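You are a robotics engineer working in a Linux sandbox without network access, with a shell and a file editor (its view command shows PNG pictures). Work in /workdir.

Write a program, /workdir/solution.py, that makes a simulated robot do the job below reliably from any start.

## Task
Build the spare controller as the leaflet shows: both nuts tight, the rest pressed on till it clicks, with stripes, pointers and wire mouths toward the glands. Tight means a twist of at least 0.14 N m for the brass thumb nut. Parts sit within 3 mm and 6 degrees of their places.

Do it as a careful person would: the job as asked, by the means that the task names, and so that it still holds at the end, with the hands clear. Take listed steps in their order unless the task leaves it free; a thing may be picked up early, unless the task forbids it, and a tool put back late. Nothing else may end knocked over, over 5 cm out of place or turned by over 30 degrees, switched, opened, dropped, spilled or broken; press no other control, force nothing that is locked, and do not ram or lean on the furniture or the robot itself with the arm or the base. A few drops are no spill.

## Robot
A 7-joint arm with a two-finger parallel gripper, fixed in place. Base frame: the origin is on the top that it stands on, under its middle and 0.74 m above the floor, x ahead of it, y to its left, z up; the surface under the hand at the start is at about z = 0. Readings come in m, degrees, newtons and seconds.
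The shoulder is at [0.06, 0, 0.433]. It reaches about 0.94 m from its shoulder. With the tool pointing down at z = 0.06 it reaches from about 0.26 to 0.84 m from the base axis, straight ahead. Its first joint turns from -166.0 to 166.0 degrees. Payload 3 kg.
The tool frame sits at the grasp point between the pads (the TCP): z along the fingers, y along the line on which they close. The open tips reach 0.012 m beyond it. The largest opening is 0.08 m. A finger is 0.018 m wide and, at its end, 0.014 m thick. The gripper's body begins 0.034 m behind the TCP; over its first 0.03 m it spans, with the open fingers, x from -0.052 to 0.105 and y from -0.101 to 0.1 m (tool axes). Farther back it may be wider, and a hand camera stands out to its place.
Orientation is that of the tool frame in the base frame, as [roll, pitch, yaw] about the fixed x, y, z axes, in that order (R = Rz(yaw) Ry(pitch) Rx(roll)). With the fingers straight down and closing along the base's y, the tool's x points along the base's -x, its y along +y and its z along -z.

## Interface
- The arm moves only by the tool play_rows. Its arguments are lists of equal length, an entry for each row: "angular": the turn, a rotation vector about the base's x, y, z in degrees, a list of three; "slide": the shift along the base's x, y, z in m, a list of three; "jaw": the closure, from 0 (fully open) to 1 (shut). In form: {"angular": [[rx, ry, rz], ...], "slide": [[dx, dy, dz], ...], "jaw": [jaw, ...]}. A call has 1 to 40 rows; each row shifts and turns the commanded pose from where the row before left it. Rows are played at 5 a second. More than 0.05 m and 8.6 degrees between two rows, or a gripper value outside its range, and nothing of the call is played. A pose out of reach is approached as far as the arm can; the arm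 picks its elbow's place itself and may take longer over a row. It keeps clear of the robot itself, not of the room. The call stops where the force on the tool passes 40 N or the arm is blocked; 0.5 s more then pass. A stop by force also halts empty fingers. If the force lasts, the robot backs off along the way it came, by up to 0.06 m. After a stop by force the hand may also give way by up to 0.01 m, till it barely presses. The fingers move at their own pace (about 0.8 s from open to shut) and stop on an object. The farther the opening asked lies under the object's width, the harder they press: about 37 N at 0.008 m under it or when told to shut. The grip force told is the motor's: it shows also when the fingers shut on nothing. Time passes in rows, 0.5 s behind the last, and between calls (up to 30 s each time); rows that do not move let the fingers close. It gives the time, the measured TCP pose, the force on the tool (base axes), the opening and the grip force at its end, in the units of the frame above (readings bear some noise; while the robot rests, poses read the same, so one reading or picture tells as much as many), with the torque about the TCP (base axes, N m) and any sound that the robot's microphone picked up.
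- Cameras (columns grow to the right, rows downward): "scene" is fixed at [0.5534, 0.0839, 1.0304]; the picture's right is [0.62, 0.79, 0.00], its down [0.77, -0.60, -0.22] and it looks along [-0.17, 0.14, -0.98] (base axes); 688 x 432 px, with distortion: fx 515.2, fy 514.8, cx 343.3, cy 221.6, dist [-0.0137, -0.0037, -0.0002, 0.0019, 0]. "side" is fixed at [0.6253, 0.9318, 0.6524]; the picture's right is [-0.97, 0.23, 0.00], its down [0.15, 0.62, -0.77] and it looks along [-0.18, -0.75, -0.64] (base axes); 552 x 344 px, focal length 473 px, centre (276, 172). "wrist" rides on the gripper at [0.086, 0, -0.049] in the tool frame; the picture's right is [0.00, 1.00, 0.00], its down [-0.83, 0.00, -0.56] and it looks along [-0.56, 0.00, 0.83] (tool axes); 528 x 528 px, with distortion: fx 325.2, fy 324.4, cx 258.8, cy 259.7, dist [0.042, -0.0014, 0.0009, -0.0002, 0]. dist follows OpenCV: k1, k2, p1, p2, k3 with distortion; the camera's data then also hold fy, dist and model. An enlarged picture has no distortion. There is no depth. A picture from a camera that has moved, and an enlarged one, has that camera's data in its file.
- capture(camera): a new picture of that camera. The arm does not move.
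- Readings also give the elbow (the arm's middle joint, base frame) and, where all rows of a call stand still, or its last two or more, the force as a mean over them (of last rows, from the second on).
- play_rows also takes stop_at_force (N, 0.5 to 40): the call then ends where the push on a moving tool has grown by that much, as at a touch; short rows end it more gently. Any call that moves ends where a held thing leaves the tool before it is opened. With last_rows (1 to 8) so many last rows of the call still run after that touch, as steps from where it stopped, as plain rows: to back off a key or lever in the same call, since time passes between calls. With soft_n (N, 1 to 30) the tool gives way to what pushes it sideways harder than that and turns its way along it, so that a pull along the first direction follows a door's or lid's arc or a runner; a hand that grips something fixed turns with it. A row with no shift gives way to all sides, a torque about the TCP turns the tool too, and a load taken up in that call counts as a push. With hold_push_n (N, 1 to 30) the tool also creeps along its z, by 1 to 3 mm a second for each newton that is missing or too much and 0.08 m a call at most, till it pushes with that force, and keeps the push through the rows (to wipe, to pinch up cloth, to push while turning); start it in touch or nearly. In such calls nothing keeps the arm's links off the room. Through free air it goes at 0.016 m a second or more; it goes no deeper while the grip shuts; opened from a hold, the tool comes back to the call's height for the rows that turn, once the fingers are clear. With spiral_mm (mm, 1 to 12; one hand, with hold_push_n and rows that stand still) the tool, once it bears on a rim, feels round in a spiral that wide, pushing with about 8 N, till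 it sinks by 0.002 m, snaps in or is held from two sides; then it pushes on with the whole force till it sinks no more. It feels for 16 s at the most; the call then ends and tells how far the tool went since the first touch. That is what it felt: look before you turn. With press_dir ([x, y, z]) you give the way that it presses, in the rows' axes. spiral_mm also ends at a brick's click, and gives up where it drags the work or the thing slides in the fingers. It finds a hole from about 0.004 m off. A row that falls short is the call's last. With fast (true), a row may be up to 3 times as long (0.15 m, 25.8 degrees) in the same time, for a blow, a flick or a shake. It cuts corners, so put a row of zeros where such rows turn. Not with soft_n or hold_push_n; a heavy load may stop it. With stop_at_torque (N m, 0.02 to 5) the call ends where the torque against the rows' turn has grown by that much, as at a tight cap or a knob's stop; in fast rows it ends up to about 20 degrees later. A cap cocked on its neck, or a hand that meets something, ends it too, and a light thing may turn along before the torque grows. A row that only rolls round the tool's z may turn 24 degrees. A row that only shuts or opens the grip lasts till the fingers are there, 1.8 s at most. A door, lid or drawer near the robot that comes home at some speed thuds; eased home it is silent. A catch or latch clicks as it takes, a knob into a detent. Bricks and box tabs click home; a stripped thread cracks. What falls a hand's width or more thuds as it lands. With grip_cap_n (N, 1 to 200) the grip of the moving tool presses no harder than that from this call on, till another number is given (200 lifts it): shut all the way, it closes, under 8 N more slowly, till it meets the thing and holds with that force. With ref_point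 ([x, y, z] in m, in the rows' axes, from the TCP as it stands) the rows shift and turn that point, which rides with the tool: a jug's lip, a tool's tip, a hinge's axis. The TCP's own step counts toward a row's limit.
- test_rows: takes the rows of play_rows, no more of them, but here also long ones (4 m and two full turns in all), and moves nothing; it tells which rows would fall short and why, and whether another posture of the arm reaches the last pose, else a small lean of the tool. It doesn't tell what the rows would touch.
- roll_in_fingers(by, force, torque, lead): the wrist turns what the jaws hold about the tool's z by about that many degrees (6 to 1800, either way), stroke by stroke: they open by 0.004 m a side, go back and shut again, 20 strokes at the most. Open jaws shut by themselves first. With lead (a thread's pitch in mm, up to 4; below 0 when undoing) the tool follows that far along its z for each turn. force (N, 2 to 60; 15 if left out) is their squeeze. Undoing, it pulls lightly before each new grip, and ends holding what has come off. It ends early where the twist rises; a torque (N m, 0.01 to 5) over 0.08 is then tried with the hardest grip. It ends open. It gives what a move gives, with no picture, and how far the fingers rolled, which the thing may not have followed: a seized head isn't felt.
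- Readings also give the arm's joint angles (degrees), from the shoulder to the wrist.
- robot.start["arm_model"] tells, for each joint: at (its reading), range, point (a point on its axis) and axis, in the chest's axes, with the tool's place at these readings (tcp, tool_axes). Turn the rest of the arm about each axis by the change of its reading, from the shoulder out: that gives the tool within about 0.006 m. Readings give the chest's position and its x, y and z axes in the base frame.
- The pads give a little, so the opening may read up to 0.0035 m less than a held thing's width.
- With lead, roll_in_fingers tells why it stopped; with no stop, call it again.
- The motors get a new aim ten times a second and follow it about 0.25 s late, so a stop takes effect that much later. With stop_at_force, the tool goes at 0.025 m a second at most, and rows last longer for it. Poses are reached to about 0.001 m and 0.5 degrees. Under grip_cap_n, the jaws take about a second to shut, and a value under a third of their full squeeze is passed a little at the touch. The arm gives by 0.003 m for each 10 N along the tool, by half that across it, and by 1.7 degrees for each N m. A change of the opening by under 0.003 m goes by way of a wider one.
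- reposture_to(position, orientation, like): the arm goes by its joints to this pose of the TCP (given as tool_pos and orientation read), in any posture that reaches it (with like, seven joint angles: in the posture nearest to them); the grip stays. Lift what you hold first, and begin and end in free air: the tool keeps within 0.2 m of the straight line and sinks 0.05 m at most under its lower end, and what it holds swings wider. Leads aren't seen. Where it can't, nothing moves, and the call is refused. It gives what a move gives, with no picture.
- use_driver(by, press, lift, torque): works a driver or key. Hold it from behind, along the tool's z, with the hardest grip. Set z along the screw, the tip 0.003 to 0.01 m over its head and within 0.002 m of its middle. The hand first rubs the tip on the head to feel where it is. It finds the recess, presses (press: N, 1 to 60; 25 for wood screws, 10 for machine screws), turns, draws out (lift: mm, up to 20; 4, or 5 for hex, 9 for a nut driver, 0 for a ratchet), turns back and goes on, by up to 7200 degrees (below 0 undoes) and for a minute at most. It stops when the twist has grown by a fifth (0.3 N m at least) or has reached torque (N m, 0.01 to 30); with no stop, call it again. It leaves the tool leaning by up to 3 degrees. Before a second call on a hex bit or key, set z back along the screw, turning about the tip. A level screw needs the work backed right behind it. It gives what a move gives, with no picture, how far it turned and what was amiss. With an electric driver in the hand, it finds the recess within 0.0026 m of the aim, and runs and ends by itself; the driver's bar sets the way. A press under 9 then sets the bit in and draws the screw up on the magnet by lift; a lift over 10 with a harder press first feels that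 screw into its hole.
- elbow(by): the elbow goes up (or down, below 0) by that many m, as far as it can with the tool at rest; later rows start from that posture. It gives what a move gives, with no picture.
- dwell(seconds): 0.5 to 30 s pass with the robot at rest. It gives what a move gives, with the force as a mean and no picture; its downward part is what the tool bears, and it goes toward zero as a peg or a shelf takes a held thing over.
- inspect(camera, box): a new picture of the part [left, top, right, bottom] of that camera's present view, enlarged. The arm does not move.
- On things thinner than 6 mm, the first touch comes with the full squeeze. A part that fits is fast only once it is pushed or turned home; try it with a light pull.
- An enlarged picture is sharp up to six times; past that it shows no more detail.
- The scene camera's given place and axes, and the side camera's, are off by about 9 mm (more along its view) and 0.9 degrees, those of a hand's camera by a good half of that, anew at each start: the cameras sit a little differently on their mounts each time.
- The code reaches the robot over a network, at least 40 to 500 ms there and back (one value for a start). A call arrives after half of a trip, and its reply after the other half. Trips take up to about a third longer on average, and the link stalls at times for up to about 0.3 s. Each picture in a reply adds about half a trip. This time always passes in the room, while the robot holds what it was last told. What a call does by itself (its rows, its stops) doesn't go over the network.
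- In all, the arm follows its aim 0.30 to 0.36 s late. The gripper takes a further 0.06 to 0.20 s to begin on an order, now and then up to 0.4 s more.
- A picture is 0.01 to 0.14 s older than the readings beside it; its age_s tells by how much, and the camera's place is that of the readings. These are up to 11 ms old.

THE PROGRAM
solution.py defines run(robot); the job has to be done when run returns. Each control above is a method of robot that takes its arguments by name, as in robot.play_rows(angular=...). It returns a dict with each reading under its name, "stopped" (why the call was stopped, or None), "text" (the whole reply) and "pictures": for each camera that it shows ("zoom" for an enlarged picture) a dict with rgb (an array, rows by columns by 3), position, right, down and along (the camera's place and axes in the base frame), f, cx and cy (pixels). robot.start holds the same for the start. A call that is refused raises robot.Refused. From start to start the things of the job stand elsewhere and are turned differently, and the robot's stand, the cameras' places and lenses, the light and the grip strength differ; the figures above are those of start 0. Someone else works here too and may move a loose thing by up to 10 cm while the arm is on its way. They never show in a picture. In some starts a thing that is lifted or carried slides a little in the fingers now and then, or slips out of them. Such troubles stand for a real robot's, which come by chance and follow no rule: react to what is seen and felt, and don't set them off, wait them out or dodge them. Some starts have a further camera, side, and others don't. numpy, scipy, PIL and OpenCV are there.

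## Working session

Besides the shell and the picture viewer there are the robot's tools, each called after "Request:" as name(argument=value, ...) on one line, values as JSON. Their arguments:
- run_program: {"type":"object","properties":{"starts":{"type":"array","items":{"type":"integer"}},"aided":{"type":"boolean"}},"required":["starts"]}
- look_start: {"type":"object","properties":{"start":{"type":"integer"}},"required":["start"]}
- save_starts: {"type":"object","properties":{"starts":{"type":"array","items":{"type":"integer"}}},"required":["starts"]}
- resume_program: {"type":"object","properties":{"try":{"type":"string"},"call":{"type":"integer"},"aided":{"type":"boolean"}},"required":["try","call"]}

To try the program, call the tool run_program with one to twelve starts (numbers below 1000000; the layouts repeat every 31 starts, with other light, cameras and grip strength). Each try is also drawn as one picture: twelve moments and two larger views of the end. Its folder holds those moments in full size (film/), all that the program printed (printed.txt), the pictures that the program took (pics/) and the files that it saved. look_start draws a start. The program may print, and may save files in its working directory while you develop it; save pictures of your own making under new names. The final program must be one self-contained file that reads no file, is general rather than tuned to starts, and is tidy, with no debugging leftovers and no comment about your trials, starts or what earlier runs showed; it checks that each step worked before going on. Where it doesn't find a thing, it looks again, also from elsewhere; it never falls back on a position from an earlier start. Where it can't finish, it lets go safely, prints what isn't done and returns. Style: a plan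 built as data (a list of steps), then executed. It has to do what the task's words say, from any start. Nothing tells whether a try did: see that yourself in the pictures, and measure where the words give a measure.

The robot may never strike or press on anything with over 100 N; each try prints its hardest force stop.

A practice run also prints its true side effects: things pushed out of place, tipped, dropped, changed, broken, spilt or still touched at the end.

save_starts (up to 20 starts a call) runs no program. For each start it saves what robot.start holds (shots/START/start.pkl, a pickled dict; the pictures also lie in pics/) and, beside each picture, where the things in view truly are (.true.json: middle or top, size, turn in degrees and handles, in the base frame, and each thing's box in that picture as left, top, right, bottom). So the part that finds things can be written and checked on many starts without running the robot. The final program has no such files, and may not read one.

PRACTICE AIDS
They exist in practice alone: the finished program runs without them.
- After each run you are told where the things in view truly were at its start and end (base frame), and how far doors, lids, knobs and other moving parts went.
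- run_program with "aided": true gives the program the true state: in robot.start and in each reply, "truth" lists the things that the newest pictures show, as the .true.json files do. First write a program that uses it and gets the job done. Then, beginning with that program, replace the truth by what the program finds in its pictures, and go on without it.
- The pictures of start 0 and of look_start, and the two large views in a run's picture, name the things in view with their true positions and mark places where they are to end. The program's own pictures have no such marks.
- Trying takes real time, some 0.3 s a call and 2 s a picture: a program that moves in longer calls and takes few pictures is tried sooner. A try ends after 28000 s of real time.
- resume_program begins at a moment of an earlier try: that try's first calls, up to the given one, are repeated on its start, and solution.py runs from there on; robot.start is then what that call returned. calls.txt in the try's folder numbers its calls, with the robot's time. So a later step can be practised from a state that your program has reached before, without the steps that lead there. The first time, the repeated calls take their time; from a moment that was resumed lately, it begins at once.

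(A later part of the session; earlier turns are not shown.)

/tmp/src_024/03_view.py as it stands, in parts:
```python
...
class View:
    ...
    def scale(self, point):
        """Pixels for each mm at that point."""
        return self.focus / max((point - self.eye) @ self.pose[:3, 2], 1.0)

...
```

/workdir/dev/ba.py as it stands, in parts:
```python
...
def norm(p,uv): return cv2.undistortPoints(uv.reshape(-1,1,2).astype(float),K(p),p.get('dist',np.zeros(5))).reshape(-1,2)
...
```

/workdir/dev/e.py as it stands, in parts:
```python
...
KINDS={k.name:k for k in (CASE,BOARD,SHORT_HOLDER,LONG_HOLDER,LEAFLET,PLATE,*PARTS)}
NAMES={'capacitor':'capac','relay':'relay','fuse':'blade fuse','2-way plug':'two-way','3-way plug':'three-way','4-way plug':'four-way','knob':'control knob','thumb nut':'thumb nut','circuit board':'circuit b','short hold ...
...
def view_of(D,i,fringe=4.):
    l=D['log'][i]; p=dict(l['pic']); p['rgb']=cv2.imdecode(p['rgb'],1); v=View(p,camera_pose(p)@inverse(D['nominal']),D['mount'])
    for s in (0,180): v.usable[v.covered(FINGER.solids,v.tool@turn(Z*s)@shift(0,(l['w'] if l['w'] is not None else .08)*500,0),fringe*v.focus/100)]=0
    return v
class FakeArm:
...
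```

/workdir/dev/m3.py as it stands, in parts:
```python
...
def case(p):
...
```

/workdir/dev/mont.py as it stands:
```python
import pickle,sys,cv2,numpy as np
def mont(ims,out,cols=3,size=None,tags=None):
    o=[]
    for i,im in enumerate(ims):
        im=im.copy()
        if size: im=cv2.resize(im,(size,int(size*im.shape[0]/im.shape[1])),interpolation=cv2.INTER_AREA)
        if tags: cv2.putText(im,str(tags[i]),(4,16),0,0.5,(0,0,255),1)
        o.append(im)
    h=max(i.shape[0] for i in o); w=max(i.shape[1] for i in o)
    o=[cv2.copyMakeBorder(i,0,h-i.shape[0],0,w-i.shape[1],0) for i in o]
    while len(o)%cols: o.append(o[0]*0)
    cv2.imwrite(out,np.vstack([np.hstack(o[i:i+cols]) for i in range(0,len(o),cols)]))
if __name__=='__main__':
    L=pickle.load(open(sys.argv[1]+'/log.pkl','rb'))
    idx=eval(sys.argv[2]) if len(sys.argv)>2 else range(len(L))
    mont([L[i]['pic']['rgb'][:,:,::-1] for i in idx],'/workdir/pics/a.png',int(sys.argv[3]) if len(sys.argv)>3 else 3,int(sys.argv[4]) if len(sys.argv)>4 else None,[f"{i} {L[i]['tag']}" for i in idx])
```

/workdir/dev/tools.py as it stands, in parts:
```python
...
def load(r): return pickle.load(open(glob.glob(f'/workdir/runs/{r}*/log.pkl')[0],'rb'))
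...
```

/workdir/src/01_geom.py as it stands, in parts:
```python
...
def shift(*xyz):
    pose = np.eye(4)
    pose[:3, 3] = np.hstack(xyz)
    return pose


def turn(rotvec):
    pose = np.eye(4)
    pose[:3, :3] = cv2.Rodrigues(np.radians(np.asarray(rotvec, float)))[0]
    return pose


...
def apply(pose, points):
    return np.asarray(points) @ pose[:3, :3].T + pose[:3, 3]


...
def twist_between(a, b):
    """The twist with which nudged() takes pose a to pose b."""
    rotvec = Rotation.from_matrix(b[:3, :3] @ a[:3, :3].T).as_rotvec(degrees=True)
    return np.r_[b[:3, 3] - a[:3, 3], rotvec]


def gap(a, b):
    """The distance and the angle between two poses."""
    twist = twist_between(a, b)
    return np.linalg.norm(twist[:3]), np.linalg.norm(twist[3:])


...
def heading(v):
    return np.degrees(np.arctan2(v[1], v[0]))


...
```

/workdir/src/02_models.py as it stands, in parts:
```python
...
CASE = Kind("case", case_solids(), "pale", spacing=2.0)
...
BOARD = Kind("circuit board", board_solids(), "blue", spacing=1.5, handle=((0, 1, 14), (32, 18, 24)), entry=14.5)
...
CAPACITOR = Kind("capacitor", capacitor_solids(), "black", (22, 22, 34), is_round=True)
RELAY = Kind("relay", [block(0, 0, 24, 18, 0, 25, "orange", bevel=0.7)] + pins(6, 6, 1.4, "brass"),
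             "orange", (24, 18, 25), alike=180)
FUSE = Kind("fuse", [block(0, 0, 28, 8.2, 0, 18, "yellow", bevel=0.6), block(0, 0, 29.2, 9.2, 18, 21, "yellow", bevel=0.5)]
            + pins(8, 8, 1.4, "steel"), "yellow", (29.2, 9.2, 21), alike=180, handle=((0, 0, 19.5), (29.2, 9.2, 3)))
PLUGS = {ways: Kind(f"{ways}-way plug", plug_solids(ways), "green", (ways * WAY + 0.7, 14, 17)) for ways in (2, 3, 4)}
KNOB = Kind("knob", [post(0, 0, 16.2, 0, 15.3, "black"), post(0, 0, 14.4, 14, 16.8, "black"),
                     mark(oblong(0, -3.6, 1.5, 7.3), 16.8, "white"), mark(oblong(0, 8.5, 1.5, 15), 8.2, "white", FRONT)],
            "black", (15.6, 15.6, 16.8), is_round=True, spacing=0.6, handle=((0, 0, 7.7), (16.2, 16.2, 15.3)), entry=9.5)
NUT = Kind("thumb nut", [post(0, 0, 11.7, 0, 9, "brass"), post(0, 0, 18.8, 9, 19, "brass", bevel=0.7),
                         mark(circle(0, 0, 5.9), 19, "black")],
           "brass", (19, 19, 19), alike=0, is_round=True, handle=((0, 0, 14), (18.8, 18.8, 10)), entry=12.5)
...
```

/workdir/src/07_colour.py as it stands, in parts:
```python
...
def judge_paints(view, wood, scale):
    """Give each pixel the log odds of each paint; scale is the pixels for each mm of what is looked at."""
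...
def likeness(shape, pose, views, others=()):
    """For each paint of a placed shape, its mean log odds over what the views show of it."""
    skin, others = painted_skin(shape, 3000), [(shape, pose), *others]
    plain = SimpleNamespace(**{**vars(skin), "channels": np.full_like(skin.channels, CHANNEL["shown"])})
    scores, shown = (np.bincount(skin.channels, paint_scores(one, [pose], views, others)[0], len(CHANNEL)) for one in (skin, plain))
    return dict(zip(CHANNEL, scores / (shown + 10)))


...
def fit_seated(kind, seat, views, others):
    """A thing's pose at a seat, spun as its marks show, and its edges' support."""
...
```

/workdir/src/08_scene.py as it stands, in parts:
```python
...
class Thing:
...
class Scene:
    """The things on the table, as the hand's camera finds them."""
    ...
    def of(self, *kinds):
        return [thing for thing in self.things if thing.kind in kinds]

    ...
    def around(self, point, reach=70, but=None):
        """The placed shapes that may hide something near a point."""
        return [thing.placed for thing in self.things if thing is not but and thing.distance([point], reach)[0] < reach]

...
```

```bash
cd /workdir; cat dev/h2.py; cat dev/g2.py; cat dev/tools.py | head -80; head -c 3000 runs/024_start0/calls.txt
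```

```text
from e import *
only=os.environ.get('K'); ims=[]
for r in sys.argv[1:]:
    D=load(r); print('==',r)
    for i,l in enumerate(D['log']):
        if 'examine' in l['tag'] and (not only or l['load'][0] in only.split(',')):
            k=KINDS[l['load'][0]]; v=view_of(D,i,-100) if 0 else None
            p=dict(l['pic']); p['rgb']=cv2.imdecode(p['rgb'],1); v=View(p,camera_pose(p)@inverse(D['nominal']),D['mount']); T=v.tool
            h=Hold(k,l['load'][1]); c=apply(T@h.pose,k.shape.middle); judge_paints(v,D['wood'],v.scale(c)); v.pose=D['mount']
            t=min([t for t in l['truth'] if NAMES[k.name] in t['name']],key=lambda t:np.linalg.norm(np.array(t['centre'])*1000-c))
            F=[(FINGER,turn(Z*s)@shift(0,h.width/2,0)) for s in (0,180)]
            t0=time.time(); P,s=fit_hold(k,h.pose[None],v,F); wide=''
            if s<.3:
                G=np.array([shift(x,0,z)@q for q in h.swivelled(h.lean-np.arange(-15,106,15)).pose for x,z in((0,0),(3,2),(-2,-3))]); P,s=fit_hold(k,G,v,F); wide='wide'
            ex=''
            if k is CAPACITOR:
                Q,con=find_stripe(P,v); ex=f"stripe {gap(P,Q)[1]:.0f} con {con:.2f} yaw {(heading((T@Q)[:3,0])-t['yaw']+180)%360-180:.0f}"
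            W=T@P; print(l['n'],k.name,round(s,2),'err',(apply(W,k.shape.middle)-np.array(t['centre'])*1000).round(1),f"tilt {angle(W[:3,2],Z):.0f}/{t['tilt']} yaw {(heading(W[:3,0])-t['yaw']+180)%360-180:.0f}",wide,ex,f"{time.time()-t0:.1f}s")
            ims.append(draw(v,[(k.shape,P)]))
cv2.imwrite('/tmp/p.png',grid(ims[:20],5,320))
from e import *
CASES=[('024_start32','capacitor',256),('024_start33','fuse',292),('024_start34','capacitor',565),('024_start34','relay',805),('021_start75','capacitor',648),('021_start75','fuse',553),('021_start75','knob',333),('021_start76','fuse',842),('021_start77','knob',351),('021_start81','4-way plug',804),('021_start86','capacitor',551),('021_start76','circuit board',242)]
if __name__=='__main__':
  ims=[]
  for r,n,rad in CASES:
    D=load(r); S=scene_of(D,False); t=min(S.of(KINDS[n]),key=lambda t:abs(np.hypot(*t.centre[:2])-rad))
    H=S.terrain().heights; c=(t.centre[:2]-Terrain.CORNER).astype(int); R=110
    h=H[c[1]-R:c[1]+R,c[0]-R:c[0]+R]; im=cv2.applyColorMap(np.uint8(np.clip(np.sqrt(h/120),0,1)*255),cv2.COLORMAP_TURBO); im=cv2.resize(im,None,fx=2,fy=2,interpolation=cv2.INTER_NEAREST)
    o=np.array([2*R,2*R]); cv2.line(im,tuple(o),tuple((o-50*t.pose[:2,2]).astype(int)),(255,255,255),1); cv2.arrowedLine(im,tuple(o),tuple((o-120*unit(t.centre[:2])).astype(int)),(0,255,255),1)
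    im=im[::-1].copy(); tr=truths(D,t.kind); e=min([np.linalg.norm(x-apply(t.pose,t.kind.shape.middle)) for x in tr],default=-1)
    cv2.putText(im,f"{r[4:]} {n} r{rad} err{e:.0f}",(4,16),0,.55,(255,255,255),1); ims.append(im)
  cv2.imwrite('/tmp/p.png',grid(ims,4,440))
import sys,glob,pickle,os
sys.path.insert(0,'/workdir/dev')
from mont import mont
def use(g,*pats):
    for f in sorted(glob.glob('/workdir/src/*.py')):
        if not pats or os.path.basename(f)[:2] in pats: exec(compile(open(f).read(),f,'exec'),g)
use(globals(),'01','02','03')
np.set_printoptions(precision=2,suppress=True,linewidth=200)
def load(r): return pickle.load(open(glob.glob(f'/workdir/runs/{r}*/log.pkl')[0],'rb'))
def draw(view,items,zoom=1,crop=None):
    im=cv2.resize(view.rgb[:,:,::-1],None,fx=zoom,fy=zoom,interpolation=cv2.INTER_CUBIC).copy()
    for shape,pose in items:
        p,s,a,_=shape.edges_seen(apply(inverse(pose),view.eye))
        for u in (view.project(apply(pose,p))+.5)*zoom-.5:
            if abs(u).max()<5000: cv2.circle(im,tuple(int(round(x*8)) for x in u),4,(255,0,255),-1,cv2.LINE_AA,3)
    if crop:
        shape,pose=items[0]; c=(view.project(apply(pose,shape.middle))*zoom).astype(int); r=int(shape.radius*crop*view.scale(pose[:3,3])*zoom)
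        im=cv2.getRectSubPix(im,(2*r,2*r),(float(c[0]),float(c[1])))
    return im
def measure(make,par,free,groups,reaches=(3,2,1.5,1,.7,.5),spacing=1.0,mount=None):
    """groups: list of [pose, views, spread]; fits the named dims"""
    par=dict(par); free=list(free); p0=np.array([par[k] for k in free],float); n=len(free); guess=[g[0] for g in groups]
    for reach in reaches:
        sh=Shape(make(par),spacing); D=[]; E0=ENDS(sh.solids); P=sh.edges.points; dv=E0[:,1]-E0[:,0]
        t=np.clip(np.einsum('nej,ej->ne',P[:,None]-E0[:,0],dv)/(dv**2).sum(1),0,1); eo=np.linalg.norm(E0[:,0]+t[...,None]*dv-P[:,None],axis=2).argmin(1); pw=t[np.arange(len(P)),eo]
        for k in free:
            d=(ENDS(make({**par,k:par[k]+.01}))-E0)[eo]/.01
            D.append(d[:,0]+(d[:,1]-d[:,0])*pw[:,None])
        D=np.array(D).reshape(n,-1,3); S=[[EdgeSearch(v,sh,g[0],reach) for v in g[1]] for g in groups]; dp=np.zeros(n); cur=np.array([par[k] for k in free],float)
        from scipy.spatial import cKDTree
        tree=cKDTree(P)
        for ss in S:
            for s in ss: s.seen=tree.query(s.points)[1] if len(s.points) else np.zeros(0,int)
        nv=sum(len(s) for s in S); off=np.zeros((nv,3))
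        for width in reach*np.array([.8,.6,.45,.35,.3]):
            m=n+6*len(groups)+3*nv; N=np.zeros((m,m)); b=np.zeros(m); N[:n,:n]=np.eye(n)/4; b[:n]=(p0-cur-dp)/4; W=[]; vi=0
            for gi,g in enumerate(groups):
                sl=slice(n+6*gi,n+6*gi+6); pr=np.diag(np.array(g[2],float)**-2); N[sl,sl]+=pr; b[sl]+=pr@twist_between(g[0],guess[gi])
                for s in S[gi]:
                    w=apply(g[0],s.points+np.einsum('k,knj->nj',dp,D[:,s.seen]))+off[vi]; mi,we=s.match(w,width)
                    J=np.zeros((len(w),m)); J[:,:n]=np.einsum('knj,nj->nk',D[:,s.seen]@g[0][:3,:3].T,s.across); J[:,sl]=s.slopes(w,g[0][:3,3])
                    o=n+6*len(groups)+3*vi; J[:,o:o+3]=s.across; k=len(w)*.02/width**2+1; N[o:o+3,o:o+3]+=np.eye(3)*k; b[o:o+3]-=off[vi]*k; vi+=1
                    N+=J.T*we@J/width**2; b+=J.T@(we*mi)/width**2; W.append(we)
            x=np.linalg.solve(N,b); dp+=x[:n]; off+=x[n+6*len(groups):].reshape(-1,3)
            for gi,g in enumerate(groups): g[0]=nudged(g[0],x[n+6*gi:n+6*gi+6])
        for k,d in zip(free,dp): par[k]+=d
    sd=np.sqrt(np.diag(np.linalg.inv(N)))[:n]
    print(' '.join(f"{k}={par[k]:.2f}"+('?' if s>.1 else '') for k,s in zip(free,sd)),'support',np.concatenate(W).mean().round(2))
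    for g in groups: print('   pose',g[0][:3,3],Rotation.from_matrix(g[0][:3,:3]).as_euler('xyz',degrees=True))
    return par
def calib(shape,pose,views,mount,reaches=(4,3,2,1.5,1,.7,.5),spread=(20,20,1e-3,1e-3,1e-3,10)):
    guess=pose
    for reach in reaches:
        for v in views: v.pose=v.tool@mount
        S=[EdgeSearch(v,shape,pose,reach) for v in views]
        for width in reach*np.array([.8,.6,.45,.35,.3]):
            N=np.diag(np.r_[spread,[10]*3,[2]*3].astype(float)**-2); b=N@np.r_[twist_between(pose,guess),twist_between(mount,NOM)]; W=[]
            for s in S:
                v=s.view; now=v.tool@mount; w=apply(v.pose@inverse(now)@pose,s.points); mi,we=s.match(w,width)
                J=np.c_[s.slopes(w,pose[:3,3]),-s.slopes(w,v.eye)@np.kron(np.eye(2),v.tool[:3,:3])]
                N+=J.T*we@J/width**2; b+=J.T@(we*mi)/width**2; W.append(we)
            x=np.linalg.solve(N,b); pose=nudged(pose,x[:6]); mount=nudged(mount,x[6:])
    for v in views: v.pose=v.tool@mount
    print('mount',twist_between(NOM,mount),'pose',pose[:3,3],heading(pose[:3,0]),np.array([w.mean() for w in W]))
    return pose,mount

NOM=shift(86,0,-49)@turn(Y*-34.2)@turn(Z*90)
def TP(l):
    T=shift(l['p']*1000); T[:3,:3]=l['R']; return T
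def VW(l,M): return View(l['pic'],TP(l),M)
def G(p): return type('g',(),p)
def ENDS(solids): return np.concatenate([s.corners[s.edges[:,:2]] for s in solids])
1 4.7 s play_rows
2 4.8 s capture
3 7.6 s play_rows
4 7.7 s capture
5 10.6 s play_rows
6 10.6 s capture
7 13.5 s play_rows
8 13.5 s capture
9 21.1 s play_rows
10 21.1 s capture
11 24.0 s play_rows
12 24.1 s capture
13 26.9 s play_rows
14 28.2 s elbow
15 28.3 s capture
16 31.2 s play_rows
17 32.5 s elbow
18 32.5 s capture
19 45.8 s play_rows
20 45.9 s capture
21 49.6 s play_rows
22 49.7 s capture
23 52.6 s play_rows
24 52.7 s capture
25 55.5 s play_rows
26 55.6 s capture
27 58.4 s play_rows
28 58.5 s capture
29 62.4 s play_rows
30 62.5 s capture
31 65.8 s play_rows
32 65.9 s capture
33 70.8 s play_rows
34 70.9 s capture
35 76.6 s play_rows
36 76.7 s inspect
37 81.6 s play_rows
38 81.7 s inspect
39 86.6 s play_rows
40 86.6 s inspect
41 91.6 s play_rows
42 93.4 s elbow
43 93.5 s inspect
44 118.6 s play_rows
45 118.7 s inspect
46 125.4 s play_rows
47 125.5 s inspect
48 129.6 s play_rows
49 129.7 s inspect
50 140.3 s play_rows
51 140.4 s inspect
52 143.2 s play_rows
53 143.4 s inspect
54 150.4 s play_rows
55 150.5 s inspect
56 157.8 s play_rows
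57 157.9 s inspect
58 161.8 s play_rows
59 163.1 s elbow
60 163.2 s inspect
61 170.3 s play_rows
62 170.4 s inspect
63 176.3 s play_rows
64 176.4 s inspect
65 179.5 s play_rows
66 179.6 s inspect
67 184.5 s play_rows
68 184.6 s inspect
69 191.4 s play_rows
70 191.4 s inspect
71 194.3 s play_rows
72 194.4 s inspect
73 200.3 s play_rows
74 200.4 s inspect
75 210.7 s play_rows
76 210.7 s inspect
77 214.7 s play_rows
78 214.8 s inspect
79 220.9 s play_rows
80 222.0 s elbow
81 222.1 s inspect
82 235.4 s play_rows
83 236.4 s elbow
84 236.5 s inspect
85 239.2 s play_rows
86 240.3 s elbow
87 240.4 s inspect
88 247.5 s play_rows
89 248.6 s elbow
90 248.7 s inspect
91 256.9 s play_rows
92 257.0 s inspect
93 259.7 s play_rows
94 259.8 s inspect
95 265.7 s play_rows
96 265.8 s inspect
97 273.2 s play_rows
98 274.7 s elbow
99 274.8 s inspect
100 277.7 s play_rows
101 277.8 s inspect
102 281.9 s play_rows
103 282.0 s inspect
104 288.1 s play_rows
105 288.2 s inspect
106 292.1 s play_rows
107 292.1 s inspect
108 297.3 s play_rows
109 297.4 s inspect
110 304.5 s play_rows
111 305.7 s elbow
112 305.8 s inspect
113 309.7 s play_rows
114 309.8 s inspect
115 315.9 s play_rows
116 317.5 s elbow
117 317.6 s inspect
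118 327.6 s play_rows
119 329.0 s play_rows
120 329.0 s inspect
121 331.8 s play_rows
122 336.0 s play_rows
123 337.2 s play_rows
124 338.5 s play_rows
125 340.1 s play_rows
126 341.1 s play_rows
127 345.8 s play_rows
128 347.2 s elbow
129 350.7 s play_rows
130 353.2 s play_rows
131 354.6 s play_rows
132 356.6 s play_rows
133 358.0 s play_rows
134 360.2 s play_rows
135 362.6 s play_rows
136 362.7 s inspect
137 366.4 s play_rows
138 366.5 s inspect
139 369.1 s play_rows
140 369.2 s inspect
141 376.8 s play_rows
142 376.9 s inspect
143 380.5 s play_rows
144 380.6 s inspect
145 387.0 s play_rows
146 387.0 s inspect
147 393.4 s play_rows
148 395.1 s play_rows
149 395.2 s inspect
150 398.0 s play_rows
151 401.9 s play_rows
152
```

```bash
cd /workdir; cat runs/024_start0/printed.txt | cut -c1-200 | head -60; dev/st 024_start0 "both nuts" | head -70
```

```text
both capacitors: the capacitor is no longer in the fingers
[301 1184] sits capacitor False [-0.4  0.3 -0.3  0.3 -0.1 -3.9] 0.1 1.56 err [  7.1 -12.    2. ] yaw -4 tilt 0/39 
both capacitors: the capacitor doesn't sit in its place
[301 1184] GIVEN UP both capacitors
[317 1213] study black [571. 312.  22.] None
[323 1225] study black [622. 264.  22.] None
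[331 1245] study black [928. 153.  40.] None
[337 1261] study black [526. 291.   4.] None
[383 1346] study black [565. 309.  31.] None
[389 1360] study black [349.  84.   4.] None
[395 1376] study black [625. 261.  22.] None
[401 1390] study black [451.  27.  13.] None
[596 1883] sits knob False [-0.2 -0.4  0.4 -0.5 -0.1  4.3] 0.51 0.27 err [-0.7 -0.8  0.3] yaw 1 tilt 1/0 heard: snap
both knobs: the knob doesn't sit in its place
[610 1913] study black [565. 312.  22.] None
[616 1925] study black [448. 198.  13.] None
[623 1943] study black [199. 447.  49.] None
[629 1954] study black [358. 609.  49.] None
[635 1969] study black [565. 312.  22.] None
[641 1984] study black [448. 198.  13.] None
[648 1998] study black [199. 447.  49.] None
[654 2012] study black [358. 609.  49.] None
[698 2101] study black [565. 312.  31.] None
[704 2114] study black [526. 141.  31.] None
[710 2130] study black [349.  87.   4.] None
[716 2144] study black [394.  87.   4.] None
[722 2162] study black [565. 312.  31.] None
[729 2180] study black [526. 141.  31.] None
[735 2195] study black [349.  87.   4.] None
[741 2211] study black [394.  87.   4.] None
both knobs: something is under the hand
[757 2259] GIVEN UP both knobs
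[788 2333] study black [568. 312.  22.] None
[794 2351] study black [184. 426.  49.] None
[800 2365] study black [451. 198.  22.] None
[807 2381] study black [361. 612.  49.] None
[813 2393] study black [568. 312.  22.] None
[819 2407] study black [184. 426.  49.] None
[825 2421] study black [451. 198.  22.] None
[831 2433] study black [361. 612.  49.] None
[874 2512] study black [568. 312.  22.] None
[880 2526] study black [526. 141.  31.] None
[887 2544] study black [349.  84.   4.] None
[893 2560] study black [625. 261.  22.] None
[899 2574] study black [568. 312.  22.] None
[905 2587] study black [526. 141.  31.] None
[911 2605] study black [349.  84.   4.] None
[917 2621] study black [625. 261.  22.] None
The controller is built.
[918 2625] end 304 pictures 3567 s real 334 s cpu 600 MB
>> STEP both nuts tight
>> grasp thumb nut [708. 276. 10.] 1.4 lean 0 w 19 bite 7.3 spare 6.0 swivel False
>> grasp thumb nut [445. 285. 10.] 1.4 lean -0 w 19 bite 7.3 spare 6.0 swivel False
175 464 pick 1 {g200} [710.7 276.6 83.7] F[0.0, 0.0, -0.4] w30.5
>> confirm thumb nut True [ 0.1 -0.1 0. -0. 0. 0.4] 0.44 1.94 err [-0.4 -0.2 -0.3] yaw 0 tilt 0/0
178 472 pick 17 {s4} [710. 277.8 23.8] F[-0.2, -0.1, -0.7] w30.5 
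179 473 pick 1 {g200} [710.1 277.7 23.8] F[-0.1, 0.3, 0.0] w17.6
182 477 1 {g200} [710. 277.4 83.4] F[-0.4, 0.7, 0.0] w17.6
>> hold thumb nut moved [ 0.3 -0.3 -0.7 -0.1 0.2 0. ] 0.41 err [ 0. -0.5 0.3] yaw 0 tilt 1/0
185 483 enter/come_down 13 {s5} [626. 243.6 55.8] F[0.2, -0.1, 0.1] w17.6 
186 486 enter 18 {s4} [626.2 242.8 46.5] F[-0.1, -0.2, 0.1] w17.6 stopped in row 12: F
>> enter thumb nut True [-0.1 -0.9 5.7 -0.1 -0.1 -0.1]
191 494 screw 1 {g200} [624.7 241.9 103.4] F[0.4, 0.5, -0.4] w30.1
192 498 screw/come_down 16 {s5} [624. 241.2 43.9] F[0.9, 0.0, 0.3] w30.1 
193 551 screw ROLL [624.5 241.2 41.2] F[0.7, -0.9, -0.2] w29.6 | fingers rolled: 720.0 | strokes: 6
194 603 screw ROLL [624.7 241.1 39.1] F[-0.4, 0.6, 0.3] w29.6 | fingers rolled: 720.0 | strokes: 6
195 662 screw ROLL [624.4 239.5 38.5] F[0.0, -3.2, 0.4] w29.8 | fingers rolled: 720.0 | strokes: 7
196 693 screw ROLL [623.9 241.1 38.8] F[0.4, 0.0, -0.8] w28.9 | fingers rolled: 195.0 | strokes: 4 | stopped: the twist at the wrist rose to the torque asked for
197 694 screw 1 {g200} [623.9 241.1 38.8] F[0.2, -0.6, -0.8] w33.9
198 696 screw 8 [624. 241.5 98.8] F[-0.2, -1.0, 1.1] w33.9 
>> sits thumb nut True [-0.5 -0.3 0.3 0.2 -0. 2.1] 0.48 1.57 err [-0.3 -0.3 0.6] yaw 0 tilt 0/0 
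>> grasp thumb nut [445. 285. 10.] 1.4 lean -0 w 19 bite 7.3 spare 6.0 swivel False
205 713 pick 1 {g200} [444.5 286.7 83.3] F[-0.7, 0.0, -0.6] w31.0
>> confirm thumb nut True [-0.1 -0.4 -0. 0. -0. -0. ] 0.36 0.8 err [-0.4 -1.3 -0.4] yaw 0 tilt 0/0
208 720 pick 17 {s4} [444.3 288.2 23.4] F[0.2, 0.3, 0.2] w31.0 
209 721 pick 1 {g200} [444.3 288.1 23.3] F[-0.1, -0.3, -0.7] w17.8
212 725 1 {g200} [444.2 286.5 82.6] F[-0.4, -0.9, 0.2] w17.8
>> hold thumb nut moved [ 0.5 -0.3 -0.9 -0.2 -0. 0. ] 0.51 err [-0.3 -1.1 1.2] yaw 0 tilt 0/0
215 732 enter/come_down 13 {s5} [489.5 178.3 55.3] F[0.2, 0.4, -0.9] w17.8 
217 736 enter 18 {s4} [488.8 177. 46.3] F[-0.1, -0.8, 0.0] w17.8 stopped in row 11: F
>> enter thumb nut True [-0.4 -0.5 5.9 -0. 0.1 -0. ]
222 745 screw 1 {g200} [487.6 175.4 104.1] F[0.7, 0.5, -0.2] w29.6
223 749 screw/come_down 16 {s5} [487.8 175.8 43.7] F[0.3, -0.8, -1.0] w29.6 
225 794 screw ROLL [487.3 175.2 42.7] F[-0.4, -0.9, 0.0] w29.4 | fingers rolled: 720.0 | strokes: 5
226 846 screw ROLL [487.3 174.3 40.8] F[-0.9, 0.2, 0.6] w29.4 | fingers rolled: 720.0 | strokes: 5
227 899 screw ROLL [487.4 174.3 39.3] F[0.3, 0.4, 0.1] w29.2 | fingers rolled: 720.0 | strokes: 5
228 957 screw ROLL [487.5 174.6 38.7] F[0.7, -0.9, -0.9] w29.8 | fingers rolled: 720.0 | strokes: 5
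229 996 screw ROLL [487.6 174.5 38.5] F[0.2, 0.4, 0.3] w29.7 | fingers rolled: 220.0 | strokes: 4 | stopped: the twist at the wrist rose to the torque asked for
230 997 screw 1 {g200} [487.6 174.5 38.4] F[0.3, -0.2, 0.7] w33.9
231 999 screw 8 [487.7 175. 98.4] F[0.3, 0.8, 0.3] w33.9 
>> sits thumb nut True [-0.7 -0.5 0.5 -1.3 -0.4 -1. ] 0.44 1.69 err [-0.6 -1.2 1. ] yaw 0 tilt 1/0 
>> STEP both capacitors
```

```bash
cd /workdir; dev/st 024_start0 "relay" | head -50; dev/st 024_start32 "both knobs" | head -60; grep -h heard runs/024_*/full.txt | cut -c1-330 | head -20
```

```text
>> STEP relay
>> grasp relay [405. 186. 9.] 3.0 lean 90 w 24 bite 8.8 spare 6.0 swivel True
403 1398 pick 1 {g200} [405.4 173.6 77.4] F[0.4, 0.0, 0.5] w36.0
>> confirm relay True [ 0.1 -0.3 -0. -0. 0. -0.1] 0.58 0.89 err [-0.3 -0.7 0.1] yaw 0 tilt 90/90
407 1406 pick 16 {s4} [406.1 173.9 18.9] F[-0.2, 0.1, -0.1] w36.0 
408 1408 pick 1 {g4} [406.1 173.8 18.8] F[-0.6, -0.3, -0.3] w24.0
412 1420 swivel/come_down 17 {s5} [433.8 159. 46.4] F[0.0, 0.3, -0.6] w24.0 
413 1425 swivel 21 {s10} [447.8 172.3 55.7] F[-0.3, -0.3, 1.4] w24.0 
414 1427 swivel 6 [446.7 171.7 115.1] F[0.1, 0.2, -0.3] w24.0 
>> hold relay moved [ 3. -0.3 3.3 -0.1 -13. -0. ] 0.55 err [-0.1 -0.5 0.7] yaw 0 tilt 13/12
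416 1429 1 {g200} [446.7 171.8 115.1] F[0.9, -0.2, 0.3] w23.0
>> hold relay moved [-0.2 -0. 0.1 0. -0.2 -0.1] 0.58 err [-0.3 0.3 0.8] yaw 1 tilt 0/2
419 1438 enter/come_down 14 {s5} [586.9 252. 66.5] F[-2.0, 1.0, 3.5] w23.0 
422 1442 enter 13 {s4} [586.6 252.2 65.4] F[-1.1, 0.9, 0.9] w23.0 stopped in row 5: F
423 1460 enter 3 {SPIRAL 10 4} [587.1 249.9 59.7] F[-1.6, -4.9, 11.6] w23.0 | went: [0.001, -0.0033, -0.0039]
>> enter relay True [ 0.3 -0.6 4.1 0.3 0.1 0.1]
424 1463 21 {s24} [587.7 250.5 56.1] F[0.5, 1.2, 1.4] w23.0 heard: snap | stopped in row 15: F
>> sits relay True [ 0.4 -0.1 0.4 0.3 0.3 0.5] 0.63 1.1 err [-0.5 -0.5 0.1] yaw 1 tilt 0/1 heard: snap
>> STEP fuse
>> STEP both knobs
>> grasp knob [776. 296. 9.] 0.4 lean 0 w 16 bite 7.5 spare 6.0 swivel False
>> grasp knob [500. 439. 10.] 0.2 lean 0 w 16 bite 7.5 spare 6.0 swivel False
708 2303 pick 1 {g200} [497.4 438.5 75.2] F[0.0, -0.1, 0.4] w28.4
>> confirm knob True [-0.5 0.2 0. -0. 0. 1.5] 0.43 2.09 err [-0.1 -0.4 0.6] yaw 1 tilt 0/0
712 2312 pick 16 {s4} [497.8 439. 15.1] F[0.0, -0.1, 0.0] w28.4 
713 2313 pick 1 {g200} [497.4 438.6 15. ] F[1.0, 0.0, 0.4] w14.8
716 2318 1 {g200} [496.7 437.9 75.6] F[0.5, 0.1, 0.5] w14.8
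>> hold knob moved [ 1.3 0.1 -1. -0.1 1. 2.3] 0.41 err [ 0.8 -1.2 2.3] yaw -1 tilt 1/0
719 2327 enter/come_down 14 {s5} [525.9 144.2 52.4] F[-0.4, -0.4, -0.4] w14.8 
720 2329 enter 15 {s4} [526.7 144. 49.5] F[1.4, -2.0, -0.2] w14.8 stopped in row 6: F
721 2332 enter 3 {SPIRAL 10 4} [526.7 142.9 41.1] F[1.0, -0.8, 0.3] w14.8 | went: [0.0002, -0.0012, -0.0084] | heard: snap | SANK
>> enter knob True [ 1.3 -1.5 1.7 -0.1 -0.1 0.1]
722 2335 18 {s24} [526.7 142.9 41. ] F[-0.2, -0.7, -0.3] w14.8 stopped in row 11: F
>> sits knob True [ 0.7 -0. 0.7 0.2 -0.4 1.2] 0.49 0.58 err [ 0.3 -0.4 0.7] yaw 0 tilt 0/0 heard: snap
>> grasp knob [776. 296. 9.] 0.9 lean 0 w 16 bite 7.5 spare 6.0 swivel False
733 2366 pick 1 {g200} [773.5 298.3 73.9] F[-0.7, 0.6, -0.3] w28.0
>> confirm knob True [-0.2 0.3 0. -0. 0. -0.3] 0.4 2.04 err [ 0.2 -0.1 0.4] yaw -1 tilt 0/0
736 2374 pick 17 {s4} [773.4 298.3 13.9] F[-0.1, -0.3, 1.6] w28.0 
737 2375 pick 1 {g200} [773.5 298.4 14.1] F[-0.2, 0.2, 0.8] w15.1
740 2380 1 {g200} [774.2 297.6 73.8] F[-0.4, 0.2, 0.3] w15.1
>> hold knob moved [ 0.8 0.1 -0.7 0. 1. 0.1] 0.43 err [-1.1 -1. 1.5] yaw -1 tilt 1/0
743 2389 enter/come_down 14 {s5} [545. 165.7 50.4] F[-0.1, 0.0, 0.5] w15.1 
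744 2393 enter 15 {s4} [544.8 165.4 40.4] F[0.5, -1.1, -0.7] w15.1 heard: snap | stopped in row 13: F
>> enter knob True [-0.6 -0.7 1.4 -0.2 0.1 0.2]
745 2396 18 {s24} [544.9 165.5 40.2] F[-1.5, 0.1, 0.3] w15.1 stopped in row 11: F
>> sits knob False [ 0.2 -0.2 0.5 -0.7 -0.1 2.9] 0.47 -0.44 err [-0.5 0.1 0.5] yaw 2 tilt 1/0 heard: snap
>> GIVEN UP both knobs
424 1463  21 {'stop_at_force': 24} [587.7 250.5  56.1] F[0.5, 1.2, 1.4] w23.0 heard: snap | stopped in row 15: the force on the tool changed by as much as was asked; the commanded pose now lies on the row's line, as far along as the tool got
>> sits relay True [ 0.4 -0.1  0.4  0.3  0.3  0.5] 0.63 1.1 err [-0.5 -0.5  0.1] yaw 1 tilt 0/1 heard: snap
458 1552  21 {'stop_at_force': 24} [525.8 184.6  55.9] F[0.7, -0.2, 0.7] w28.1 heard: snap | stopped in row 14: the force on the tool changed by as much as was asked; the commanded pose now lies on the row's line, as far along as the tool got
>> sits fuse True [0.1 0.  0.1 0.6 0.6 0.1] 0.6 1.92 err [-0.7 -0.7 -0.1] yaw 0 tilt 1/1 heard: snap
488 1625 enter 3 {'hold_push_n': 10, 'spiral_mm': 4, 'press_dir': [0, 0, -1]} [558.1 276.7  44.4] F[-0.7, 0.4, 0.2] w15.5 mean force: [0.41, 0.38, 7.28] | the tool went since the first touch: [0.0003, 0.0001, -0.004] | heard: snap | stopped in row 3: it sank and bears again, or is held from two sides; the commanded pose is now t
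>> sits 2-way plug True [ 0.3 -0.1  0.2 -0.2 -0.8 -0.5] 0.49 2.09 err [-1.2 -0.9 -0.1] yaw -0 tilt 1/1 heard: snap
512 1687 enter 3 {'hold_push_n': 10, 'spiral_mm': 4, 'press_dir': [0, 0, -1]} [532.5 250.2  47.9] F[1.7, -0.7, 1.3] w13.0 mean force: [0.01, -0.01, 7.52] | the tool went since the first touch: [0.0004, 0.0004, -0.0041] | heard: snap | stopped in row 3: it sank and bears again, or is held from two sides; the commanded pose is now
>> sits 3-way plug True [ 0.2 -0.3  0.3 -0.1 -0.2  0.3] 0.51 2.17 err [-1.  -0.1  0. ] yaw 1 tilt 0/0 heard: snap
566 1821  21 {'stop_at_force': 24} [501.4 218.8  48.2] F[-1.0, -0.3, 0.7] w13.1 heard: snap | stopped in row 15: the force on the tool changed by as much as was asked; the commanded pose now lies on the row's line, as far along as the tool got
>> sits 4-way plug True [ 0.2 -0.2  0.3  0.1  0.1  0.5] 0.52 2.19 err [-1.  -0.2  0. ] yaw 1 tilt 0/0 heard: snap
587 1866 enter 15 {'stop_at_force': 4} [524.3 140.8  41.5] F[1.9, -0.1, -1.5] w15.4 heard: snap | stopped in row 15: the force on the tool changed by as much as was asked; the commanded pose now lies on the row's line, as far along as the tool got
>> sits knob False [-0.2 -0.4  0.4 -0.5 -0.1  4.3] 0.51 0.27 err [-0.7 -0.8  0.3] yaw 1 tilt 1/0 heard: snap
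592 1988 enter 3 {'hold_push_n': 10, 'spiral_mm': 4, 'press_dir': [0, 0, -1]} [588.6 249.4  48.7] F[0.9, 0.1, 0.5] w23.6 mean force: [-0.97, 0.1, 7.33] | the tool went since the first touch: [0.001, -0.0016, -0.005] | heard: snap | stopped in row 3: it sank and bears again, or is held from two sides; the commanded pose is now th
>> sits relay True [0.4 0.4 1.2 0.1 0.3 0.4] 0.51 1.41 err [-0.7 -0.2  1.1] yaw 0 tilt 0/0 heard: snap
624 2085 enter 3 {'hold_push_n': 10, 'spiral_mm': 4, 'press_dir': [0, 0, -1]} [514.3 196.   55.3] F[0.5, 0.1, 0.3] w28.2 mean force: [1.37, 0.79, 7.7] | the tool went since the first touch: [-0.0004, 0.0008, -0.0058] | heard: snap | stopped in row 3: it sank and bears again, or is held from two sides; the commanded pose is now t
>> sits fuse True [ 0.3 -0.2  0.5 -1.5 -0.7  0.4] 0.5 1.15 err [-0.3 -0.6  0.4] yaw 0 tilt 2/1 heard: snap
647 2143 enter 3 {'hold_push_n': 10, 'spiral_mm': 4, 'press_dir': [0, 0, -1]} [558.5 277.2  48.1] F[0.7, 0.1, 0.5] w15.3 mean force: [-0.65, -0.42, 7.6] | the tool went since the first touch: [-0.0003, -0.0002, -0.0052] | heard: snap | stopped in row 3: it sank and bears again, or is held from two sides; the commanded pose is no
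>> sits 2-way plug True [ 0.7  0.2  0.4 -0.5 -0.7  0.5] 0.49 2.15 err [ 0.1 -0.7  0.2] yaw 0 tilt 1/1 heard: snap
672 2210 enter 3 {'hold_push_n': 10, 'spiral_mm': 4, 'press_dir': [0, 0, -1]} [530.9 250.5  47.1] F[1.3, -0.5, 0.3] w13.1 mean force: [-0.22, 0.7, 7.64] | the tool went since the first touch: [0.0, 0.0, -0.0042] | heard: snap | stopped in row 3: it sank and bears again, or is held from two sides; the commanded pose is now the me
>> sits 3-way plug True [0.5 0.2 0.1 0.1 0.2 0.1] 0.46 2.13 err [ 0.  -0.6 -0. ] yaw 0 tilt 0/0 heard: snap
```

```bash
cd /workdir; ls runs/024_start0/pics | sed -n 36,50p; ls runs/024_start0/pics | wc -l; du -sh runs/024_start0 runs; df -h . | tail -1; cat runs/024_start0/pics/036_*.json; ls runs/023_start0/pics | head; head -3 runs/023_start0/calls.txt; free -m; nproc
```

```text
041_wrist.png
043_wrist.json
043_wrist.png
047_zoom.json
047_zoom.png
049_zoom.json
049_zoom.png
052_zoom.json
052_zoom.png
056_zoom.json
056_zoom.png
059_zoom.json
059_zoom.png
062_zoom.json
062_zoom.png
614
211M	runs/024_start0
2.2G	runs
/dev/vda        252G  4.0G   78G   5% /
{"position": [0.4426, 0.1369, 0.4065], "right": [-0.5017, 0.8651, -0.0022], "down": [0.7156, 0.4164, 0.5609], "along": [0.4862, 0.2798, -0.8279], "f": 325.2, "cx": 258.8, "cy": 259.7, "fy": 324.4, "dist": [0.042, -0.0014, 0.0009, -0.0002, 0], "model": "radial", "age_s": 0.033}000_scene.json
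000_scene.png
000_side.json
000_side.png
000_wrist.json
000_wrist.png
1 5.4 s play_rows
2 10.4 s play_rows
3 13.3 s play_rows
               total        used        free      shared  buff/cache   available
Mem:            3987         289        3788          13          66        3698
Swap:              0           0           0
2
```

```bash
cd /workdir/dev; cat > f1.py <<'E'
from e import *
SEATS={CAPACITOR:[(-36,33,10),(-4,33,10)],RELAY:[(-52,-2,10)],FUSE:[(38,0,10)],PLUGS[2]:[(-50,-36,10)],PLUGS[3]:[(-12,-36,10)],PLUGS[4]:[(32,-36,10)],KNOB:[(34,34,10.5),(66,34,10.5)],NUT:[(-72,36,2),(72,-14,2)]}
for r in sys.argv[1:]:
    D=load(r); print('==',r); L=D['log']; i=0
    while i<len(L):
        if not L[i]['tag'].endswith('sits'): i+=1; continue
        j=i
        while j<len(L) and L[j]['tag']==L[i]['tag'] and len(L[j]['things'])==len(L[i]['things']): j+=1
        things=[Thing(KINDS[k],p) for k,p in L[i]['things']]; t=things[-1]; k=t.kind
        S=Scene(FakeArm(D)); S.things=things; case=S.of(CASE)[0]
        seat=case.pose@shift(0,0,16) if k is BOARD else min([S.of(BOARD)[0].pose@shift(s) for s in SEATS[k]],key=lambda s:gap(s,t.pose)[0])
        V=[view_of(D,n) for n in range(i,j)]; c=apply(seat,k.shape.middle)
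        for v in V: judge_paints(v,D['wood'],v.scale(c))
        O=S.around(t.centre,but=t); out=[]
        tr=min([x for x in L[j-1]['truth'] if NAMES[k.name] in x['name']],key=lambda x:np.linalg.norm(np.array(x['centre'])*1000-c),default=None)
        t0=time.time()
        for name,g in [('',seat),('z-4.5',seat@shift(0,0,-4.5)),('y30',seat@turn(Z*30)),('y180',seat@turn(Z*180)),('y9',seat@turn(Z*9))]:
            if k is BOARD and name not in('','z-4.5'): continue
            if not k.is_round and name in('y30','y9'): continue
            p,s=fit_seated(k,g,V,O); tw=twist_between(seat,p)
            out.append(f"{name} {tw.round(1) if not name else tw[[2,5]].round(1)} s{s:.2f}"+(f" like {likeness(k.shape,p,V,O)[k.paint]:.1f}" if not name else ''))
        print(L[i]['n'],k.name[:8],j-i,' | '.join(out),'TRUE',tr and ((np.array(tr['centre'])*1000-c).round(1),round((tr['yaw']-heading(seat[:3,0])+180)%360-180),tr['tilt']),f"{time.time()-t0:.0f}s")
        i=j
E
export OMP_NUM_THREADS=1; python3 f1.py 024_start0 024_start32 024_start33 024_start34
```

```text
== 024_start0
165 circuit  4  [ 0.5 -0.1 -0.1 -0.1  0.   0.3] s0.44 like 2.2 | z-4.5 [-0.1  0.3] s0.44 TRUE (array([ 1.6,  0.6, -0. ]), 0, 0) 3s
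201 thumb nu 2  [-0.5 -0.3  0.3  0.2 -0.1  2.1] s0.48 like 1.6 | z-4.5 [0.3 2.1] s0.48 | y30 [ 0.3 32.1] s0.48 | y180 [   0.3 -177.9] s0.48 | y9 [0.3 7.9] s0.46 TRUE (array([-0.2, -0.1, -0.4]), 88, 0) 1s
234 thumb nu 2  [-0.8 -0.6  0.5 -1.4 -0.3 -1. ] s0.44 like 1.7 | z-4.5 [ 0.1 -2.4] s0.38 | y30 [ 0.5 29.1] s0.44 | y180 [  0.5 179.1] s0.44 | y9 [ 0.4 11.3] s0.42 TRUE (array([-0.2,  0.9, -0.5]), -154, 0) 1s
298 capacito 2  [-0.6  0.4 -0.3  0.2 -0.2 -0.3] s0.11 like 0.7 | z-4.5 [-4.7 -0.2] s0.10 | y30 [-0.1 25.6] s0.09 | y180 [ -0.2 178. ] s0.10 | y9 [0.4 9.4] s0.09 TRUE (array([-7.6, 12.2, -2.3]), 0, 39) 6s
430 relay 2  [ 0.4 -0.1  0.4  0.3  0.3  0.5] s0.63 like 1.1 | z-4.5 [0.4 0.5] s0.63 | y180 [   0.4 -179.5] s0.63 TRUE (array([0.9, 0.3, 0.3]), 180, 1) 1s
465 fuse 2  [0.1 0.  0.1 0.6 0.6 0.1] s0.60 like 1.9 | z-4.5 [0.1 0.1] s0.60 | y180 [   0.1 -179.9] s0.60 TRUE (array([0.9, 0.6, 0.2]), 0, 1) 1s
495 2-way pl 2  [ 0.3 -0.1  0.2 -0.2 -0.9 -0.5] s0.48 like 2.1 | z-4.5 [-4.1 -2.8] s0.22 | y180 [ 0.2 -0.5] s0.48 TRUE (array([1.4, 0.8, 0.3]), 0, 1) 1s
519 3-way pl 2  [ 0.2 -0.3  0.3 -0.2 -0.3  0.3] s0.51 like 2.2 | z-4.5 [-2.2  0.5] s0.25 | y180 [0.3 0.3] s0.50 TRUE (array([ 1.2, -0.2,  0.3]), 0, 0) 1s
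572 4-way pl 2  [ 0.2 -0.2  0.3  0.1  0.1  0.5] s0.52 like 2.2 | z-4.5 [-5.1  1.4] s0.20 | y180 [0.3 0.5] s0.52 TRUE (array([ 1.2, -0. ,  0.2]), 0, 0) 1s
594 knob 2  [-0.2 -0.4  0.4 -0.5 -0.1  4.3] s0.51 like 1.9 | z-4.5 [0.4 4.4] s0.50 | y30 [0.4 4.3] s0.51 | y180 [0.3 4. ] s0.49 | y9 [0.4 5. ] s0.50 TRUE (array([0.5, 0.4, 0.1]), 3, 0) 7s
== 024_start32
169 circuit  4  [-0.3  0.7  0.1 -0.1 -0.  -0.1] s0.39 like 2.1 | z-4.5 [ 0.1 -0.1] s0.39 TRUE (array([0.3, 0.4, 0. ]), 0, 0) 3s
227 thumb nu 2  [ 0.5 -1.1  0.5 -0.4 -0.3 -0.2] s0.37 like 1.9 | z-4.5 [ 0.3 -0. ] s0.37 | y30 [ 0.5 29.7] s0.37 | y180 [   0.5 -179.9] s0.37 | y9 [ 0.5 10.4] s0.38 TRUE (array([ 0.2, -0.6, -0.6]), 49, 0) 1s
305 capacito 2  [-0.3  0.2  1.3 -1.2 -1.6  1. ] s0.13 like 1.2 | z-4.5 [-3.9  9.2] s0.15 | y30 [ 1.  32.3] s0.14 | y180 [ 1.  35.4] s0.11 | y9 [ 0.9 11.2] s0.13 TRUE (array([ 9.9,  1.6, -2.4]), 49, 90) 6s
599 relay 2  [0.4 0.4 1.2 0.1 0.3 0.4] s0.51 like 1.4 | z-4.5 [1.2 0.4] s0.51 | y180 [   1.2 -179.6] s0.51 TRUE (array([1.2, 0.6, 0.1]), -180, 0) 1s
631 fuse 2  [ 0.3 -0.3  0.5 -1.6 -0.7  0.4] s0.49 like 1.1 | z-4.5 [0.5 0.4] s0.50 | y180 [   0.5 -179.6] s0.50 TRUE (array([0.5, 0.6, 0.1]), -180, 1) 1s
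654 2-way pl 2  [ 0.7  0.2  0.4 -0.5 -0.8  0.5] s0.49 like 2.2 | z-4.5 [-5.4  0.6] s0.20 | y180 [0.4 0.5] s0.49 TRUE (array([0.6, 0.9, 0.2]), 0, 1) 1s
679 3-way pl 2  [0.5 0.2 0.1 0.2 0.2 0.1] s0.45 like 2.1 | z-4.5 [0.1 0.1] s0.46 | y180 [0.1 0.1] s0.45 TRUE (array([0.5, 0.8, 0.2]), 0, 0) 1s
703 4-way pl 2  [ 0.5  0.   0.6 -0.1  0.  -0.1] s0.49 like 2.2 | z-4.5 [-5.1  1.1] s0.16 | y180 [ 0.6 -0.1] s0.49 TRUE (array([0.7, 0.8, 0.1]), 0, 0) 1s
728 knob 2  [ 0.7 -0.   0.7  0.2 -0.4  1.2] s0.49 like 1.7 | z-4.5 [0.7 1.2] s0.49 | y30 [0.7 1.2] s0.49 | y180 [0.7 1.2] s0.49 | y9 [0.7 1.4] s0.49 TRUE (array([ 0.3,  0.4, -0.1]), 1, 0) 7s
751 knob 2  [ 0.2 -0.2  0.5 -0.7 -0.1  2.9] s0.47 like 1.6 | z-4.5 [0.2 0.7] s0.40 | y30 [0.5 2.9] s0.47 | y180 [0.4 2.7] s0.45 | y9 [0.5 3.4] s0.47 TRUE (array([ 0.7, -0.2, -0. ]), 1, 0) 7s
== 024_start33
174 circuit  4  [ 0.4  0.6  0.2  0.1 -0.1  0. ] s0.40 like 2.2 | z-4.5 [0.2 0. ] s0.40 TRUE (array([-0.6,  0.2, -0. ]), 0, 0) 2s
216 thumb nu 2  [-0.6 -0.2  0.5  0.3 -0.1  2.7] s0.43 like 1.8 | z-4.5 [0.4 2.6] s0.43 | y30 [ 0.5 32.8] s0.43 | y180 [   0.5 -177.6] s0.42 | y9 [0.5 6.3] s0.42 TRUE (array([-0.9, -1.3, -0.8]), -13, 0) 1s
520 capacito 2  [ 1.4 -0.3 -0.4 -4.  -2.2 26.9] s0.11 like 0.6 | z-4.5 [-2.3 27.1] s0.12 | y30 [ 0.3 27.5] s0.11 | y180 [-0.2 27.2] s0.11 | y9 [ 0.2 26.4] s0.12 TRUE (array([  9.1, -14.2,  -0.6]), 22, 3) 6s
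807 relay 2  [-0.6 -1.6  0.6 -0.1  0.5  0.2] s0.59 like 1.9 | z-4.5 [0.6 0.2] s0.59 | y180 [   0.6 -179.8] s0.59 TRUE (array([-0.9, -2.4,  0.2]), 0, 1) 1s
994 2-way pl 2  [-0.7 -1.   1.4 -6.8  0.3  0.2] s0.54 like 2.1 | z-4.5 [  -3.5 -176.5] s0.23 | y180 [1.4 0.2] s0.54 TRUE (array([-0.9, -1.4,  0.2]), 0, 7) 1s
1112 2-way pl 2  [-0.4 -1.4  0.3 -0.6 -0.1  0.2] s0.49 like 2.1 | z-4.5 [ 0.2 -0. ] s0.38 | y180 [0.3 0.2] s0.49 TRUE (array([-0.9, -2.4,  0.2]), 0, 0) 1s
1186 3-way pl 2  [ 0.  -0.2 -0.4 -1.9 -0.   0.2] s0.15 like 0.6 | z-4.5 [-4.6  1. ] s0.14 | y180 [ -1.7 179.8] s0.16 TRUE (array([  1.1, -15.4,   0.1]), 0, 118) 1s
1519 4-way pl 2  [-0.3 -0.8  0.4 -2.4 -0.2 -0. ] s0.48 like 2.1 | z-4.5 [ 0.4 -0.1] s0.49 | y180 [ 0.4 -0. ] s0.48 TRUE (array([-0.9, -1.4,  0. ]), 0, 2) 1s
1549 knob 2  [-0.6 -1.6  0.4  0.1  0.2  1.2] s0.45 like 2.0 | z-4.5 [0.4 1.2] s0.45 | y30 [0.4 1.2] s0.45 | y180 [0.4 1.2] s0.45 | y9 [0.4 1.4] s0.45 TRUE (array([-1. , -2.3, -0.3]), 1, 0) 7s
1575 knob 2  [-0.8 -1.2  0.   0.6  0.1  2.1] s0.49 like 1.9 | z-4.5 [-0.   2.1] s0.49 | y30 [0.  2.1] s0.49 | y180 [-0.   2.1] s0.49 | y9 [-0.   2.2] s0.49 TRUE (array([-1. , -2.3, -0.2]), 1, 0) 7s
== 024_start34
434 fuse 2  [-2.8  0.4 -0.  -1.2 -0.  -0.6] s0.55 like 1.9 | z-4.5 [-0.  -0.6] s0.55 | y180 [ -0.  179.4] s0.55 TRUE (array([-3. ,  0.4,  0.2]), 179, 1) 1s
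475 fuse 2  [-0.2  0.1 -0.5  0.1  0.1  0. ] s0.58 like 2.0 | z-4.5 [-0.5  0. ] s0.58 | y180 [  -0.5 -180. ] s0.59 TRUE (array([ 0. , -0.6,  0.2]), -180, 0) 1s
```

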